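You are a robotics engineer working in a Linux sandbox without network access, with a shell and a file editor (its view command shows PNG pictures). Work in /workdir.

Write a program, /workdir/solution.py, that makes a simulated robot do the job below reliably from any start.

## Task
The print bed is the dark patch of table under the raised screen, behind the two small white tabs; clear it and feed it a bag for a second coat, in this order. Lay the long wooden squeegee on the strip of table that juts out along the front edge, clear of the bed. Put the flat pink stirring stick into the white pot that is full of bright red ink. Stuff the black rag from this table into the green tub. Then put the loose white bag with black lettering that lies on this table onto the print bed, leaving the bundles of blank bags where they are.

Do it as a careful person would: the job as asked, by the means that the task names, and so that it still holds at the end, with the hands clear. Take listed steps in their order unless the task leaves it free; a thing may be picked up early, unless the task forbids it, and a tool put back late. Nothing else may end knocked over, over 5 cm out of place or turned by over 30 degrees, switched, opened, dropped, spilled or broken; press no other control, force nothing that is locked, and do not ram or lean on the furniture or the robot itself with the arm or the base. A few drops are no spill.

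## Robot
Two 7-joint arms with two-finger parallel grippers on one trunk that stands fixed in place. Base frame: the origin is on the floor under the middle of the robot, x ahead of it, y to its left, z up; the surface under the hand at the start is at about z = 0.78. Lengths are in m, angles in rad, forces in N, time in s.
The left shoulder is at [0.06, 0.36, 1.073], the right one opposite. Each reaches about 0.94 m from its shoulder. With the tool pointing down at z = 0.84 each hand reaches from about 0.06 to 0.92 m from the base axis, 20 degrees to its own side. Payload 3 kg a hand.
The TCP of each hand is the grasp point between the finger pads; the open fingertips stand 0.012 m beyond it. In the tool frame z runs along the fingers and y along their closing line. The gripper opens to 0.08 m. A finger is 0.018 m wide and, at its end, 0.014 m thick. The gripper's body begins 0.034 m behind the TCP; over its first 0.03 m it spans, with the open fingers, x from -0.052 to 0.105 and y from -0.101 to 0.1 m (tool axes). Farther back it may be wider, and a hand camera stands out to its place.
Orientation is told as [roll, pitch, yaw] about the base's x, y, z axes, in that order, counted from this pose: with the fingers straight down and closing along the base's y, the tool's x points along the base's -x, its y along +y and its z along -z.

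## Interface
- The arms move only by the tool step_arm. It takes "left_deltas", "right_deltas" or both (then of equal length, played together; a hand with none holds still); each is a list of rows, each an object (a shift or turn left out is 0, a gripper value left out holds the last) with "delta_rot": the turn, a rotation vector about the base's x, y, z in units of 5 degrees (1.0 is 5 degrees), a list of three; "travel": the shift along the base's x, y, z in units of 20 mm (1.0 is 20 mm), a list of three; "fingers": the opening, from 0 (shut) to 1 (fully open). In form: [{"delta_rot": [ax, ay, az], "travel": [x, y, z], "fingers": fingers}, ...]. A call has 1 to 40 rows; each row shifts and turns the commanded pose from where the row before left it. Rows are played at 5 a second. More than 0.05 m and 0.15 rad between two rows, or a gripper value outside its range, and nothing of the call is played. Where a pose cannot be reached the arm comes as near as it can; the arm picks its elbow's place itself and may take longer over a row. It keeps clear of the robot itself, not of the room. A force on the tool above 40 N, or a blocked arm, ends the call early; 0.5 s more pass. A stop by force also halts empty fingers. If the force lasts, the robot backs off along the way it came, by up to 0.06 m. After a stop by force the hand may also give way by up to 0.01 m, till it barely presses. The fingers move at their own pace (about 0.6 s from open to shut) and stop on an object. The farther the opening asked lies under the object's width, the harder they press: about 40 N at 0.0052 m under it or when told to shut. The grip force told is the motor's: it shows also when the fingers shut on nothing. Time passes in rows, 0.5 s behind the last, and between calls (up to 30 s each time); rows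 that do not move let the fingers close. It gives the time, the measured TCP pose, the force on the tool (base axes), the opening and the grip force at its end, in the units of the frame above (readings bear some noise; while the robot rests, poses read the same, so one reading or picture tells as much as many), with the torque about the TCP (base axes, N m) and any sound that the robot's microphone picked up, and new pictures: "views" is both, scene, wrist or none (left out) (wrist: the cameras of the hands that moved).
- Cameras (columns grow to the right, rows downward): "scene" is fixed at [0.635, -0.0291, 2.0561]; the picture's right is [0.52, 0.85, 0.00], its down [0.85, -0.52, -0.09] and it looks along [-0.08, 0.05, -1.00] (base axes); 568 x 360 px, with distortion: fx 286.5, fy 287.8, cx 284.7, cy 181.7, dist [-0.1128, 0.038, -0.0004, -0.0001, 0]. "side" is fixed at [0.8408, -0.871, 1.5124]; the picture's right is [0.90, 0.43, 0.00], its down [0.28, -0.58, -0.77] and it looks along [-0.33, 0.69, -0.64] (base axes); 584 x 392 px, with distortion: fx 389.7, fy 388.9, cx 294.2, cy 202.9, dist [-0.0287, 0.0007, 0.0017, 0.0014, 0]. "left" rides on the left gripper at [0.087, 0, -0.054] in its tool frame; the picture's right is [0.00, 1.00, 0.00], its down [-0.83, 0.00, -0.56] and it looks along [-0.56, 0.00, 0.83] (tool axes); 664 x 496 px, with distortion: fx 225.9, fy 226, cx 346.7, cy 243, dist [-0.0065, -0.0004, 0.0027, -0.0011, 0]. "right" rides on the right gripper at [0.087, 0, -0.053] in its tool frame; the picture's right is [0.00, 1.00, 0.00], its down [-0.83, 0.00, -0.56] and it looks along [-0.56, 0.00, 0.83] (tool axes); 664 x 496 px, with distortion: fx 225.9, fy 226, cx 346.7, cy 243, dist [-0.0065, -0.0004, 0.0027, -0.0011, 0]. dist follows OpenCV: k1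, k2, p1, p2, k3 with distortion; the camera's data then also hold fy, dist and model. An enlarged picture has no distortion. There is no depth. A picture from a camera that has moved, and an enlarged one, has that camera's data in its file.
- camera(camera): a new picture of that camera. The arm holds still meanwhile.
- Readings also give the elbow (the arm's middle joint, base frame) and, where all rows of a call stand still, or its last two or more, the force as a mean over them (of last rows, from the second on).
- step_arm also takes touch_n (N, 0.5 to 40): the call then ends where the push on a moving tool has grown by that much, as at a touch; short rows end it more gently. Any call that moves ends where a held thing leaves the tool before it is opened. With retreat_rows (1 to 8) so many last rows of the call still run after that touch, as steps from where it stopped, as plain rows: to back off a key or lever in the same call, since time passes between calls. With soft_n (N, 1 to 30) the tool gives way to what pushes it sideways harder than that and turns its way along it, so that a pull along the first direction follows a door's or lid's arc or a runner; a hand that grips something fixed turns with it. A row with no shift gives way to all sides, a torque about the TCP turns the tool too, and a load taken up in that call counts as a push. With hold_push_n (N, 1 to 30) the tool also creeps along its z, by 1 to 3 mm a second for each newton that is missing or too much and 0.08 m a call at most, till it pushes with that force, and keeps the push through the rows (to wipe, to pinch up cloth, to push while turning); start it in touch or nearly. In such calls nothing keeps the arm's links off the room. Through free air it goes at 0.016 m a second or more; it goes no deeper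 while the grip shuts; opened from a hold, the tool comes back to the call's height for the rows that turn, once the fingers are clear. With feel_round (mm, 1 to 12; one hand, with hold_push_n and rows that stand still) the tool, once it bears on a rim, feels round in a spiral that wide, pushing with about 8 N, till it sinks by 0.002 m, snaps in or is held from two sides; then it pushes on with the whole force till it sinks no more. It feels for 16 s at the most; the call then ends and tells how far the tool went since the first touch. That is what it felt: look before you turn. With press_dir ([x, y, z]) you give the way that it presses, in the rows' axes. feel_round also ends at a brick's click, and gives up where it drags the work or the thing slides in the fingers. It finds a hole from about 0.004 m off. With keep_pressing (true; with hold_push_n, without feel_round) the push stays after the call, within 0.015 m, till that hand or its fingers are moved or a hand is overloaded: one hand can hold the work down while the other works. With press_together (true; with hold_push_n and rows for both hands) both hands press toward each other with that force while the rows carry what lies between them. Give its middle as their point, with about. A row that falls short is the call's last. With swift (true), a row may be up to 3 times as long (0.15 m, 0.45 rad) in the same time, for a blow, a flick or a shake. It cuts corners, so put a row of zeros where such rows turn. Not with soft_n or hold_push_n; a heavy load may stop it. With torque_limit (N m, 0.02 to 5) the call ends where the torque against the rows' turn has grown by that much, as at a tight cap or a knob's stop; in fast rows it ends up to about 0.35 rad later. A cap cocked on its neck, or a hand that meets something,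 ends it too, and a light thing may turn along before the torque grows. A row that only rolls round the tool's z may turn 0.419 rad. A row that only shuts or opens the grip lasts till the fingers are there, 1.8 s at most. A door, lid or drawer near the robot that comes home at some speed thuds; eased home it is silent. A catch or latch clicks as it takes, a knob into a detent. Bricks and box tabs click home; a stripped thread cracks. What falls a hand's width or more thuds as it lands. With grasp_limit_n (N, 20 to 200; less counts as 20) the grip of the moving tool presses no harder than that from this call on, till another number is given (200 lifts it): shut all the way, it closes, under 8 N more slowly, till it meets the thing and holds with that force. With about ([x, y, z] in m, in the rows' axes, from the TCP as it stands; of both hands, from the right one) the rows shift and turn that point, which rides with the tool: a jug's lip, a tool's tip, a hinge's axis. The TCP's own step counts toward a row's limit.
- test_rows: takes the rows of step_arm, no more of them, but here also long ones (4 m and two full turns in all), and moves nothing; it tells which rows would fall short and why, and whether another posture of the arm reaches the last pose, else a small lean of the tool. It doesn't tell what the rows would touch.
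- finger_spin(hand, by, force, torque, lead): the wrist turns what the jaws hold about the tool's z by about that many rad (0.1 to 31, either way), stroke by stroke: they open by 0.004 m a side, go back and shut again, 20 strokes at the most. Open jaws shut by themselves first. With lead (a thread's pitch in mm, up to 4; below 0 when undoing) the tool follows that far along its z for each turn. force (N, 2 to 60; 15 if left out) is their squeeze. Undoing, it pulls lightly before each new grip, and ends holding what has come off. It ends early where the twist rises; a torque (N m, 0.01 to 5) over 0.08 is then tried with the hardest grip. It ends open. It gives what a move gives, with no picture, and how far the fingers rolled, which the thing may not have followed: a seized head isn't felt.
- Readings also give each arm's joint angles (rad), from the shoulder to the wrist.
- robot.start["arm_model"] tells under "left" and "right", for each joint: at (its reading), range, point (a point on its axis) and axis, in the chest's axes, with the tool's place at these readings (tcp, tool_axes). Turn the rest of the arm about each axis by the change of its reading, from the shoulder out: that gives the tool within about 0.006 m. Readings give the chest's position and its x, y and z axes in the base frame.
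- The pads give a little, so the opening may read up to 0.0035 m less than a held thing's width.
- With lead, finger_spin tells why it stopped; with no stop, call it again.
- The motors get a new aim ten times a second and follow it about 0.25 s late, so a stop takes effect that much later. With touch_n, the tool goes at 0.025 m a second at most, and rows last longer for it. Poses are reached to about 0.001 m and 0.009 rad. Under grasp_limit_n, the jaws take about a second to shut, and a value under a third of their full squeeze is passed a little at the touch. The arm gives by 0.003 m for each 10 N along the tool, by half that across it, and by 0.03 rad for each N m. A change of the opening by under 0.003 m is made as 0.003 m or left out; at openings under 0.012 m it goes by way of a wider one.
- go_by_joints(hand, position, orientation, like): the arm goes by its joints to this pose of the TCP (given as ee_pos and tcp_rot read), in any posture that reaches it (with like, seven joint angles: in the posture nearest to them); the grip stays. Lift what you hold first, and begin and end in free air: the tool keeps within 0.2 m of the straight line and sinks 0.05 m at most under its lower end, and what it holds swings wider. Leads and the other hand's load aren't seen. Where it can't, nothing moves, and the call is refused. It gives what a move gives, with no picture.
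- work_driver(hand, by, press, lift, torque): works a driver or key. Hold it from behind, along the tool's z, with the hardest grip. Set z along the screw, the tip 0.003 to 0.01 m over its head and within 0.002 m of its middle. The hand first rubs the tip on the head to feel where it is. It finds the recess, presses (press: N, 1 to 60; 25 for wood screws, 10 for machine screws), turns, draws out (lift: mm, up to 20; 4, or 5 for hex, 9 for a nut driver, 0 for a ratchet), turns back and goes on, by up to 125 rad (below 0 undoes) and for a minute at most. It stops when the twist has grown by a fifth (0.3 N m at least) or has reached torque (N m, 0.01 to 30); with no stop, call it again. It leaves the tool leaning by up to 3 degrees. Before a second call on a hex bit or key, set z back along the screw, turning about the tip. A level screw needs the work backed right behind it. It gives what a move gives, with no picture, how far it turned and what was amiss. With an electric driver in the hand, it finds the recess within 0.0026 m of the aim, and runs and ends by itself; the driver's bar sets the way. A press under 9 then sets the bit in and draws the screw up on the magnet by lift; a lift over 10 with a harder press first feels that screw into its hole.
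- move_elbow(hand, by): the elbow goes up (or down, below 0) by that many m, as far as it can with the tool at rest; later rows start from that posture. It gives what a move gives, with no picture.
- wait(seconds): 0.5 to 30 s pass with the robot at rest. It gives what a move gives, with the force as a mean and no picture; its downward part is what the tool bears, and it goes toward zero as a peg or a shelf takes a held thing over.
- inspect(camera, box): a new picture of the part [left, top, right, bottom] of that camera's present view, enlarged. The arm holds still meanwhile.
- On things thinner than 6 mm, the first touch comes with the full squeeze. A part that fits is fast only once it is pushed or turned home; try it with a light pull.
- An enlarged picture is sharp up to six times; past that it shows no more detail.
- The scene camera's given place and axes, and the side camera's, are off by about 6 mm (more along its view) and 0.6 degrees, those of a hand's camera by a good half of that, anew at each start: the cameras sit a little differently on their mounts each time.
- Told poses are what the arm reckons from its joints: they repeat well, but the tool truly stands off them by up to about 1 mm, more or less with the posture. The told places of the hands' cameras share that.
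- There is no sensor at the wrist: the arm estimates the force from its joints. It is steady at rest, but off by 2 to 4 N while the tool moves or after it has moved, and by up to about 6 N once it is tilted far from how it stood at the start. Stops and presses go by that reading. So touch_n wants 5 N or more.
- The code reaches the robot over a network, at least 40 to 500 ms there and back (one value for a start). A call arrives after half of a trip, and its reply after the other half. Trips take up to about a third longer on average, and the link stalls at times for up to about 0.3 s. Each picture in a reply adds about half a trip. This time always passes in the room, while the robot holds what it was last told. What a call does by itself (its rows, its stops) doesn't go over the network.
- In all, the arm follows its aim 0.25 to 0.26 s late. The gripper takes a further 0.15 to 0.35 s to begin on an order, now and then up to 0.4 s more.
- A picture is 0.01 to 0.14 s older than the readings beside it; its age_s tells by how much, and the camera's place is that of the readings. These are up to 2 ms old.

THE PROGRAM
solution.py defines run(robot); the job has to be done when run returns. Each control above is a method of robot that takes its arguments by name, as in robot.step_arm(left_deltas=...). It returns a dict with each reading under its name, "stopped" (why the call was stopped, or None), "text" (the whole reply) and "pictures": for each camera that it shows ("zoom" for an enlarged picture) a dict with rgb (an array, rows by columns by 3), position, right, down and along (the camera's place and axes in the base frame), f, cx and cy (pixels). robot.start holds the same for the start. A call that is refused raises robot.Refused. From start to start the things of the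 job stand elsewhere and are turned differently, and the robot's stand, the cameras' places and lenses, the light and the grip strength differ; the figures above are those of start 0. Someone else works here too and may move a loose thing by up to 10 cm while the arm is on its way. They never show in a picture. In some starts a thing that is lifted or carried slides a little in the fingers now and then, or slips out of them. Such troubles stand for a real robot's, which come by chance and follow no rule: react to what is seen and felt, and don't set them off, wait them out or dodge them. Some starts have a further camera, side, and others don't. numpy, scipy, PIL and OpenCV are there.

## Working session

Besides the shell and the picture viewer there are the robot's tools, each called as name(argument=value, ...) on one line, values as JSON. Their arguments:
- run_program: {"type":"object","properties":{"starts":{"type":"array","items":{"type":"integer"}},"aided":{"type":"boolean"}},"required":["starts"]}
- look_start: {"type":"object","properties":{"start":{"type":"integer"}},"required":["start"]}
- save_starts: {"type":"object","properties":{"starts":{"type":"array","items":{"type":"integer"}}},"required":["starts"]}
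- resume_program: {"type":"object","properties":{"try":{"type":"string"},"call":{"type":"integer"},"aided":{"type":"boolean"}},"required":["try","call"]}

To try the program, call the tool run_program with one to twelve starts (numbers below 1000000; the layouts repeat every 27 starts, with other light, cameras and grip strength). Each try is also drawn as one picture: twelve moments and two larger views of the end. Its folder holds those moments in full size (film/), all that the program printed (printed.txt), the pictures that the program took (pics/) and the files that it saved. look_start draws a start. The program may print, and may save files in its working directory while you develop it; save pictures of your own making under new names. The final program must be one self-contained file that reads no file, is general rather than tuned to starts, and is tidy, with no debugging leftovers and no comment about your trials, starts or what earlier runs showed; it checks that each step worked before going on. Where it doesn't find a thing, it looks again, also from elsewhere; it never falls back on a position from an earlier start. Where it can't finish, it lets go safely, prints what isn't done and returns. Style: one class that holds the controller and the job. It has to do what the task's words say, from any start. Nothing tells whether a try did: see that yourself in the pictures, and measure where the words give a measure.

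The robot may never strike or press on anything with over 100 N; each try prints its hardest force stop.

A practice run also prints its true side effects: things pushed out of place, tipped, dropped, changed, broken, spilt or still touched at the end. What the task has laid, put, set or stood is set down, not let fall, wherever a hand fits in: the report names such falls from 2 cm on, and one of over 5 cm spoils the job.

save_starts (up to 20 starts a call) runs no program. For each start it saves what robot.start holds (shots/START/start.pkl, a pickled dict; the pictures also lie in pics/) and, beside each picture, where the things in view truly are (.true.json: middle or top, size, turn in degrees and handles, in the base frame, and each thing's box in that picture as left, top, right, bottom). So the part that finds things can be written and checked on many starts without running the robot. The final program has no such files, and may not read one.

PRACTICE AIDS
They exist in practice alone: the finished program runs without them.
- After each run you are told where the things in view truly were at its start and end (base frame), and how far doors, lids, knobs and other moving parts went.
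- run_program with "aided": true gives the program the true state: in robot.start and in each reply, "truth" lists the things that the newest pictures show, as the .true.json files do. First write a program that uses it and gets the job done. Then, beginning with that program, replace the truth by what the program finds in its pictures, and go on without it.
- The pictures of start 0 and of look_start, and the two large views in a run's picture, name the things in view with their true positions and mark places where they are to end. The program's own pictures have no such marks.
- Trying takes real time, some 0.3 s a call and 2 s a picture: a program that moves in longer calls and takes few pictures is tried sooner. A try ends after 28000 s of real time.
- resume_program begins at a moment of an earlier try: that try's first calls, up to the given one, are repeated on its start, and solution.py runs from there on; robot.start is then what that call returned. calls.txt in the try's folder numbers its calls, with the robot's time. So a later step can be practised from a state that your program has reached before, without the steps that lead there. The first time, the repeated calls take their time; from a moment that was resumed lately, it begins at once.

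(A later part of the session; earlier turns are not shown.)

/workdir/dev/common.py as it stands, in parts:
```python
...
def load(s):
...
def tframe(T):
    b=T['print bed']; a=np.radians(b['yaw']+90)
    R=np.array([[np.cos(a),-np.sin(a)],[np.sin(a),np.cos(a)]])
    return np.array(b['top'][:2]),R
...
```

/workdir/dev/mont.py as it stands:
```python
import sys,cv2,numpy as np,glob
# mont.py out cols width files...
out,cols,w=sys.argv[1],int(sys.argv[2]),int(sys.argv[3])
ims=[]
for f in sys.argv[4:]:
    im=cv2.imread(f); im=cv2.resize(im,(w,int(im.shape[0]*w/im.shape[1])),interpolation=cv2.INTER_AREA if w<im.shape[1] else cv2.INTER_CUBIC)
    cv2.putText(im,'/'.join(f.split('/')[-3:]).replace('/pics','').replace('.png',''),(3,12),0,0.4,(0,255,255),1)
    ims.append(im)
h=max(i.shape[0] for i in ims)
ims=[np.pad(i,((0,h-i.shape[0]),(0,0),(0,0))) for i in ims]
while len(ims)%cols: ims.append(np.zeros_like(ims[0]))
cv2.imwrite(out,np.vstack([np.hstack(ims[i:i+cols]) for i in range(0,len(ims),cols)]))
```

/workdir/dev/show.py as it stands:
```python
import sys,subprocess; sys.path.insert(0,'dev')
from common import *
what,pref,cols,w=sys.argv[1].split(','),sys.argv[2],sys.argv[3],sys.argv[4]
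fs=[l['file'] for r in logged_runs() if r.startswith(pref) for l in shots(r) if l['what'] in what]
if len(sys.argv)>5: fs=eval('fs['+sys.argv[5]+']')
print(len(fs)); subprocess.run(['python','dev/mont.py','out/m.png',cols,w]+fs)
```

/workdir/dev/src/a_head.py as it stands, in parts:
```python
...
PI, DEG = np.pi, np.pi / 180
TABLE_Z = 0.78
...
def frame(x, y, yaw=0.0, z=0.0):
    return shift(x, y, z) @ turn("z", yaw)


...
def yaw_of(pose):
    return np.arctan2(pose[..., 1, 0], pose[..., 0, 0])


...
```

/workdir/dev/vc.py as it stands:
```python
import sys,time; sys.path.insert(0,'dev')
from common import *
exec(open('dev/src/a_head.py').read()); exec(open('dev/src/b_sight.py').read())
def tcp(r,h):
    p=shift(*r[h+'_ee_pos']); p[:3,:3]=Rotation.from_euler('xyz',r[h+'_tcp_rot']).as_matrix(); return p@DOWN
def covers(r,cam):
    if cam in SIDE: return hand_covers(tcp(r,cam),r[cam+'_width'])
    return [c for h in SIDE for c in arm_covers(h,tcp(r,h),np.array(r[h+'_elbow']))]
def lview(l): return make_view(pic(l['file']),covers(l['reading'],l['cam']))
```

View /workdir/out/m.png

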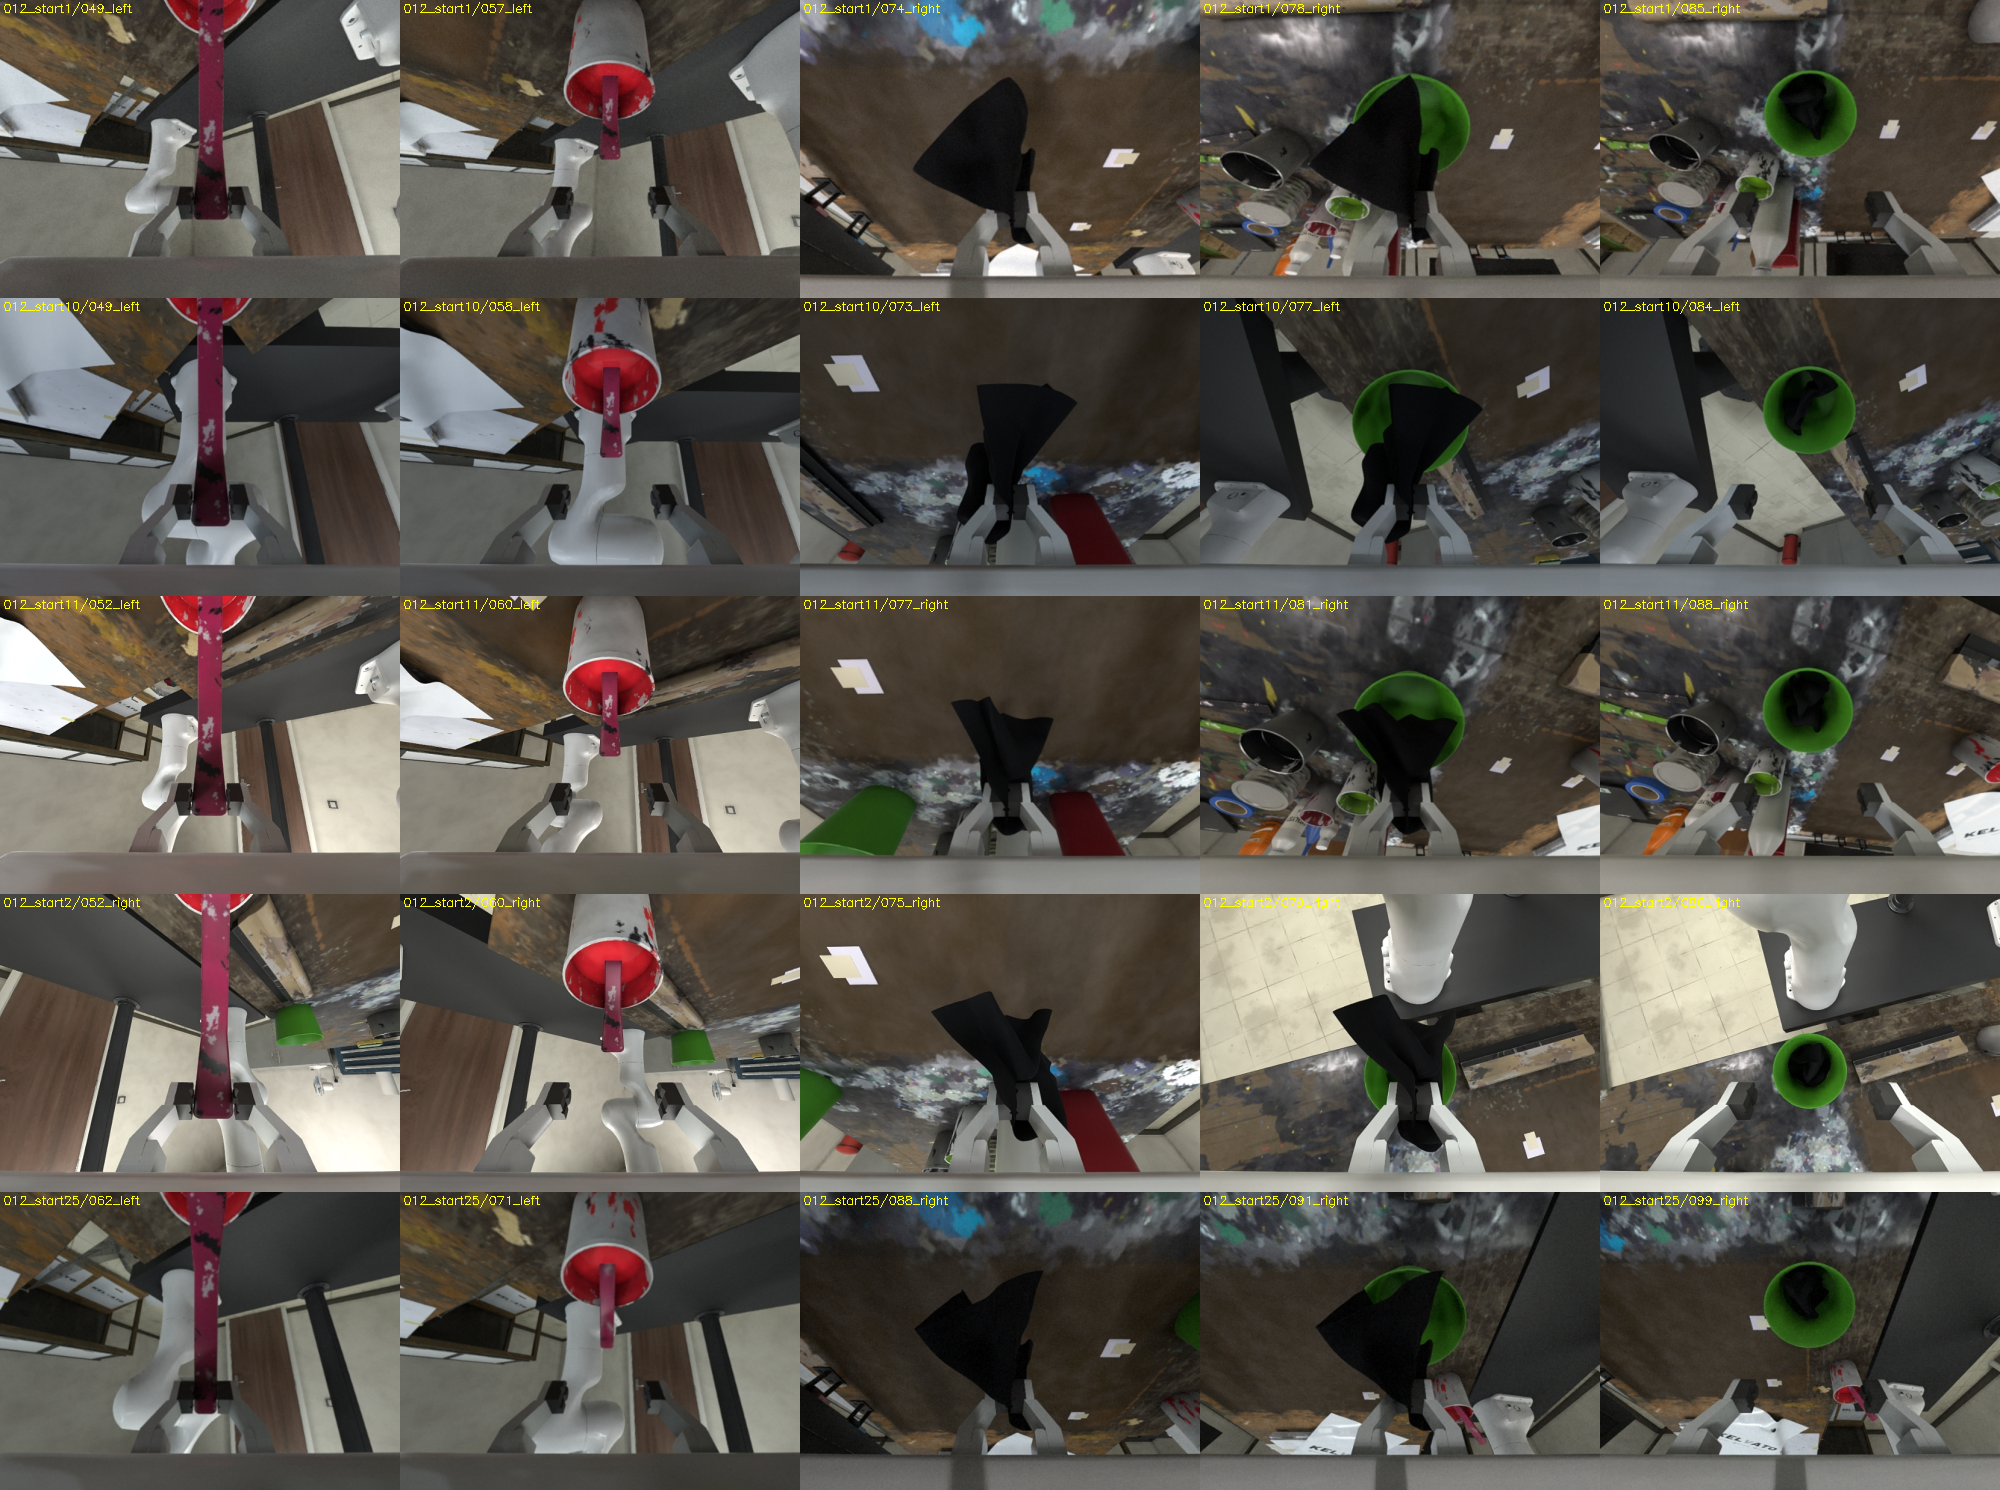

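```bash
cd /workdir && cat dev/xbag.py dev/x1.py dev/x2.py; cat runs/013_start11/printed.txt runs/014_start11/printed.txt; cat runs/012_start25/printed.txt; grep -n "" runs/012_start25/calls.txt | sed -n 15,45p
```

```text
class X(Shim):
    def setup(s,x,y,yaw=0):
        s.table=frame(x,y,yaw,TABLE_Z); s.snap('scene','x')
        for n in ('pot','tub','bag'): s.true(n)
    def show(s,cam='scene',tag=''):
        s.snap(cam,'bag'); b=s.T[NAMES['bag']]
        C=carried(np.linalg.inv(s.table),np.array(b['own_corners']))
        u=(C[0]+C[3]-C[1]-C[2])/2
        print(tag,'centre',np.round(C.mean(0)[:2],3),'head %.1f'%(np.arctan2(u[1],u[0])/DEG),'z',np.round(C[:,2],3),'top %.3f'%(b['top_z']-.78),'t',s.reading['t'])
        s.at['bag']=s.table@frame(*C.mean(0)[:2],np.arctan2(u[1],u[0]))
    def press(s,hand,pose,opening):
        s.make_way_for(hand); s.travel(hand,raised(pose,0.12),opening=opening)
        s.move(hand,raised(pose,0.04)); s.feel(hand,raised(pose,-0.008))
        print('  touch z %.4f'%s.pose(hand)[2,3]); return s.pose(hand)
    def slide(s,hand,stops,n,step=0.02):
        z=s.pose(hand)[2,3]
        s.play(hand,[raised(p,z-p[2,3]) for p in stops],step,0.08,hold_push_n=n)
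        print('  slid z %.4f'%s.pose(hand)[2,3],s.reading[hand+'_force'])
    def up(s,hand):
        s.move(hand,raised(s.pose(hand),0.04),step=0.02); s.move(hand,s.lookout(hand,s.pose(hand)))
    def tow(s,hand,spot,yaw,lean,vias,n=4,follow=True):
        b=relative(s.table,s.at['bag']); hold=tool(*spot,0.014,yaw,lean*DEG)
        s.press(hand,s.at['bag']@hold,0.0)
        th=yaw_of(b); p=(b@[*spot,0,1])[:2]; poses=[]; th0=th
        for v in vias:
            v=np.array(v); k=int(np.linalg.norm(v-p)/0.015)+1; d=(v-p)/k
            for _ in range(k):
                r=turn('z',th)[:2,:2]@spot; th+=(r[0]*d[1]-r[1]*d[0])/(r@r+0.039); p=p+d
                poses.append(s.table@frame(*p,th if follow else th0)@shift(-spot[0],-spot[1])@hold)
        c=p-turn('z',th)[:2,:2]@spot
        s.slide(hand,poses,n); s.up(hand); s.show(hand,'predicted %.3f %.3f %.1f:'%(*c,th/DEG))
def run(robot):
    j=X(robot); j.setup(0.742,-0.093); j.show()
    h='left'; T=j.table; F=-BAG[0]/2
    p=j.press(h,j.at['bag']@tool(F+0.045,0.125,0.013,PI),0.0)
    y0=50.4*DEG+PI
    j.slide(h,[T@tool(-0.275,0.34,0,y0+14*DEG)],4); j.show()
    j.slide(h,[T@tool(-0.14,0.2,0,y0+40*DEG)],4); j.show()
    j.up(h); j.show(h,'after 1')
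    h='right'
    hold=tool(F+0.115,0,0.013,PI)
    b=j.at['bag']; j.press(h,b@hold,0.08); 
    g=T@frame(0,0,PI/2)
    j.slide(h,[g@hold],8); j.show()
    j.up(h); j.show(h,'after 2')
    hold=tool(F+0.115,0,0.013,PI)
    j.press(h,j.at['bag']@hold,0.08); j.slide(h,[T@frame(0.02,0.02,PI/2+8*DEG)@hold],8); j.up(h); j.show(h,'want .02 .02 98')
    j.press(h,j.at['bag']@hold,0.08); j.slide(h,[g@hold],4); j.up(h); j.show(h,'want 0 0 90')
    j.park(); j.show('side')
def run(robot):
    j=X(robot); j.setup(0.742,-0.093); j.show()
    T=j.table; F=-BAG[0]/2
    j.tow('left',(F+0.045,0.125),PI,0,[(-0.275,0.34),(-0.13,0.19)])
    j.tow('right',(F+0.035,0.0),PI*0.75,25,[(-0.03,0.0),(0,F+0.035)])
    j.tow('right',(F+0.035,0.0),PI,0,[(-0.03,F+0.035)],follow=False)
    j.tow('left',(-F-0.05,0.0),PI,0,[(-0.03,-F-0.05)])
    hold=tool(F+0.115,0,0.013,PI)
    j.press('right',j.at['bag']@hold,0.08); j.slide('right',[T@frame(0,0,PI/2)@hold],8); j.up('right'); j.show('right','want 0 0 90')
    j.park(); j.show('side')
 centre [-0.03   0.558] head 50.1 z [0.039 0.    0.    0.002] top 0.042 t 155.6
  touch z 0.7937
  slid z 0.7938 [-1.9, -1.0, 3.5]
 centre [-0.059  0.498] head 64.6 z [0.038 0.    0.    0.037] top 0.040 t 174.7
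  slid z 0.7939 [-1.6, -1.3, 3.5]
 centre [-0.032  0.433] head 92.7 z [0.002 0.    0.    0.038] top 0.051 t 178.2
after 1 centre [-0.036  0.428] head 92.2 z [0.002 0.    0.    0.038] top 0.043 t 182.6
Traceback (most recent call last):
  File "solution.py", line 989, in run
    b=j.at['bag']; j.press(h,b@hold,0.08);
                   ~~~~~~~^^^^^^^^^^^^^^^
  File "solution.py", line 970, in press
    s.make_way_for(hand); s.travel(hand,raised(pose,0.12),opening=opening)
                          ~~~~~~~~^^^^^^^^^^^^^^^^^^^^^^^^^^^^^^^^^^^^^^^^
  File "solution.py", line 354, in travel
    raise Setback(f"there is no free way for the {hand} hand")
<run_path>.Setback: there is no free way for the right hand
 centre [-0.03   0.558] head 50.1 z [0.039 0.    0.    0.002] top 0.042 t 155.6
  touch z 0.7937
  slid z 0.7941 [-2.8, -0.2, 2.9]
predicted -0.018 0.430 93.3: centre [-0.034  0.411] head 90.3 z [0.002 0.    0.    0.038] top 0.041 t 179.6
  touch z 0.7960
  slid z 0.7951 [-0.3, 6.2, 8.6]
predicted -0.015 -0.000 93.6: centre [-0.04   0.056] head 90.2 z [0. 0. 0. 0.] top 0.007 t 227.2
  touch z 0.7934
  slid z 0.7935 [2.5, 1.9, 5.7]
predicted -0.036 -0.000 91.4: centre [-0.032 -0.001] head 90.7 z [0. 0. 0. 0.] top 0.007 t 241.6
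  touch z 0.7942
  slid z 0.7941 [-2.0, -1.3, 1.7]
predicted -0.030 0.000 90.0: centre [-0.032  0.002] head 89.7 z [0. 0. 0. 0.] top 0.007 t 264.2
  touch z 0.7934
  slid z 0.7934 [-0.3, -0.8, 11.2]
want 0 0 90 centre [0.001 0.001] head 90.3 z [0. 0. 0. 0.] top 0.007 t 286.8
 centre [0.001 0.001] head 90.3 z [0. 0. 0. 0.] top 0.007 t 291.8
Done: finding the things
  plan squeegee left [0.57 0.8 ] -> [0.8 0.4] 13.8s
  took squeegee 0.0241 0.8467
laying the squeegee on the front strip: the left hand did not get where it was to go
Done: laying the squeegee on the front strip
  plan stick left [ 0.8  -1.98] -> [ 0.26 -2.39] 1.8s
  look 66.0 left stick moved 0.023 0
  plan stick left [ 0.78 -1.97] -> [ 0.26 -2.39] 0.9s
  look 68.6 left stick moved 0.030 0
  plan stick left [ 0.75 -1.95] -> [ 0.26 -2.39] 1.0s
  took stick 0.0179 0.7952
   stick in hand off [-0.    -0.001 -0.   ] 68
Done: putting the stick into the red ink
  plan rag right [0.71 0.38] -> [0.42 0.12] 8.2s
  took rag 0.0023 0.7942
   rag [0.404, -0.104, 0.812] 0.862
Done: stuffing the rag into the green tub
  plan bag left [ 0.5 -1.7] -> [ 0.79 -0.29] 5.5s
  look 185.5 left bag moved 0.083 20
  plan bag right [ 0.7  -2.48] -> [ 0.66 -2.7 ] 5.6s
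Done: putting the bag onto the print bed
real 526s
15:15 29.1 s step_arm
16:16 32.1 s step_arm
17:17 33.5 s step_arm
18:18 34.7 s step_arm
19:19 41.5 s step_arm
20:20 44.6 s step_arm
21:21 45.8 s step_arm
22:22 46.7 s step_arm
23:23 49.7 s step_arm
24:24 51.1 s step_arm
25:25 51.9 s step_arm
26:26 59.5 s step_arm
27:27 59.8 s test_rows
28:28 64.6 s step_arm
29:29 64.7 s camera
30:30 66.0 s step_arm
31:31 66.1 s camera
32:32 67.4 s step_arm
33:33 67.8 s test_rows
34:34 68.6 s step_arm
35:35 68.7 s camera
36:36 69.1 s test_rows
37:37 70.1 s step_arm
38:38 70.2 s camera
39:39 71.5 s step_arm
40:40 71.6 s camera
41:41 72.6 s step_arm
42:42 74.8 s step_arm
43:43 76.0 s step_arm
44:44 76.8 s step_arm
45:45 78.4 s step_arm
```

```bash
cd /workdir && cat > dev/t12.py <<'EOF'
exec(open('dev/vc.py').read())
for s in range(27):
    d,T=load(s); o,R=tframe(T); tab=frame(*o,np.arctan2(R[1,0],R[0,0]),TABLE_Z); inv=np.linalg.inv(tab)
    f=lambda n:(inv@(*T[n]['centre'],1))[:2].round(2)
    print(s,o.round(3),round(yaw_of(tab)/DEG),'pot',f('red ink pot'),'tub',f('green tub'),'sq',f('long squeegee'),round(T['long squeegee']['yaw']-yaw_of(tab)/DEG),'stick',f('pink ink stirrer'),round(T['pink ink stirrer']['yaw']-yaw_of(tab)/DEG),'side' in d['pictures'])
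EOF
python dev/t12.py; python dev/show.py "bag,end" 014 4 500
```

```text
0 [ 0.742 -0.093] 0 pot [-0.42  0.03] tub [-0.29 -0.28] sq [-0.19  0.06] -64 stick [ 0.12 -0.09] 2 True
1 [ 0.742 -0.143] 0 pot [-0.44 -0.03] tub [-0.3  -0.33] sq [-0.18  0.05] -62 stick [0.12 0.16] 150 True
2 [ 0.742 -0.093] 0 pot [-0.39  0.16] tub [-0.46 -0.35] sq [-0.18  0.08] 122 stick [0.03 0.08] 133 True
3 [ 0.742 -0.093] 0 pot [-0.43 -0.03] tub [-0.36 -0.4 ] sq [-0.19  0.06] 92 stick [ 0.05 -0.05] 32 True
4 [ 0.792 -0.143] 0 pot [-0.5   0.21] tub [-0.31 -0.3 ] sq [-0.19  0.16] 14 stick [0.09 0.17] 28 True
5 [ 0.792 -0.143] 0 pot [-0.32  0.21] tub [-0.39 -0.38] sq [-0.18  0.06] 10 stick [0.09 0.05] -150 True
6 [ 0.742 -0.193] 0 pot [-0.37  0.13] tub [-0.4 -0.1] sq [-0.09  0.04] -34 stick [ 0.16 -0.06] -177 True
7 [ 0.742 -0.093] 0 pot [-0.5   0.02] tub [-0.43 -0.14] sq [0.1  0.14] -24 stick [ 0.11 -0.  ] 172 True
8 [ 0.792 -0.143] 0 pot [-0.44  0.07] tub [-0.47 -0.48] sq [-0.12  0.07] -94 stick [-0.02  0.05] 101 True
9 [ 0.742 -0.093] 0 pot [-0.33  0.1 ] tub [-0.44 -0.19] sq [-0.14 -0.06] -166 stick [ 0.13 -0.02] 40 True
10 [0.732 0.459] 45 pot [-0.37  0.21] tub [-0.43 -0.05] sq [-0.14 -0.07] 9 stick [0.19 0.05] -200 True
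11 [ 0.742 -0.093] 0 pot [-0.31  0.06] tub [-0.32 -0.4 ] sq [-0.13  0.06] -59 stick [0.14 0.13] 138 True
12 [ 0.742 -0.193] 0 pot [-0.42  0.1 ] tub [-0.48 -0.12] sq [-0.17  0.07] -24 stick [ 0.13 -0.01] 168 True
13 [ 0.792 -0.143] 0 pot [-0.47  0.1 ] tub [-0.31 -0.14] sq [0.03 0.17] 14 stick [ 0.09 -0.06] -156 True
14 [ 0.792 -0.093] 0 pot [-0.43  0.09] tub [-0.43 -0.22] sq [-0.05 -0.04] 6 stick [0.07 0.17] 30 True
15 [0.742 0.007] 0 pot [-0.29  0.07] tub [-0.4  -0.23] sq [-0.07  0.14] -1 stick [0.18 0.13] 26 True
16 [ 0.792 -0.143] 0 pot [-0.41  0.13] tub [-0.4  -0.51] sq [-0.04 -0.06] 13 stick [0.03 0.12] -49 True
17 [ 0.742 -0.193] 0 pot [-0.41  0.2 ] tub [-0.29 -0.21] sq [-0.18  0.1 ] -146 stick [0.2  0.08] -157 True
18 [ 0.742 -0.143] 0 pot [-0.42  0.  ] tub [-0.32 -0.27] sq [-0.16  0.07] 126 stick [0.08 0.07] 36 True
19 [ 0.792 -0.143] 0 pot [-0.31  0.1 ] tub [-0.4  -0.46] sq [-0.07 -0.09] -2 stick [-0.03  0.06] -60 True
20 [ 0.742 -0.093] 0 pot [-0.46  0.15] tub [-0.44 -0.22] sq [-0.2   0.06] 32 stick [0.09 0.12] 29 True
21 [ 0.742 -0.093] 0 pot [-0.43  0.01] tub [-0.47 -0.36] sq [-0.19  0.12] -29 stick [0.1  0.08] 15 True
22 [0.742 0.007] 0 pot [-0.43  0.2 ] tub [-0.32 -0.1 ] sq [-0.01 -0.04] -154 stick [0.15 0.14] 126 True
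23 [ 0.792 -0.193] 0 pot [-0.5   0.14] tub [-0.42 -0.14] sq [-0.09  0.14] 162 stick [ 0.   -0.01] -25 True
24 [ 0.742 -0.193] 0 pot [-0.36  0.24] tub [-0.36 -0.27] sq [-0.21 -0.04] -3 stick [0.19 0.01] 47 True
25 [0.742 0.107] 0 pot [-0.46  0.04] tub [-0.35 -0.2 ] sq [-0.16  0.02] -23 stick [0.17 0.14] 12 True
26 [ 0.842 -0.143] 0 pot [-0.32  0.07] tub [-0.36 -0.39] sq [-0.2   0.05] -88 stick [ 0.05 -0.01] -36 True
7
```

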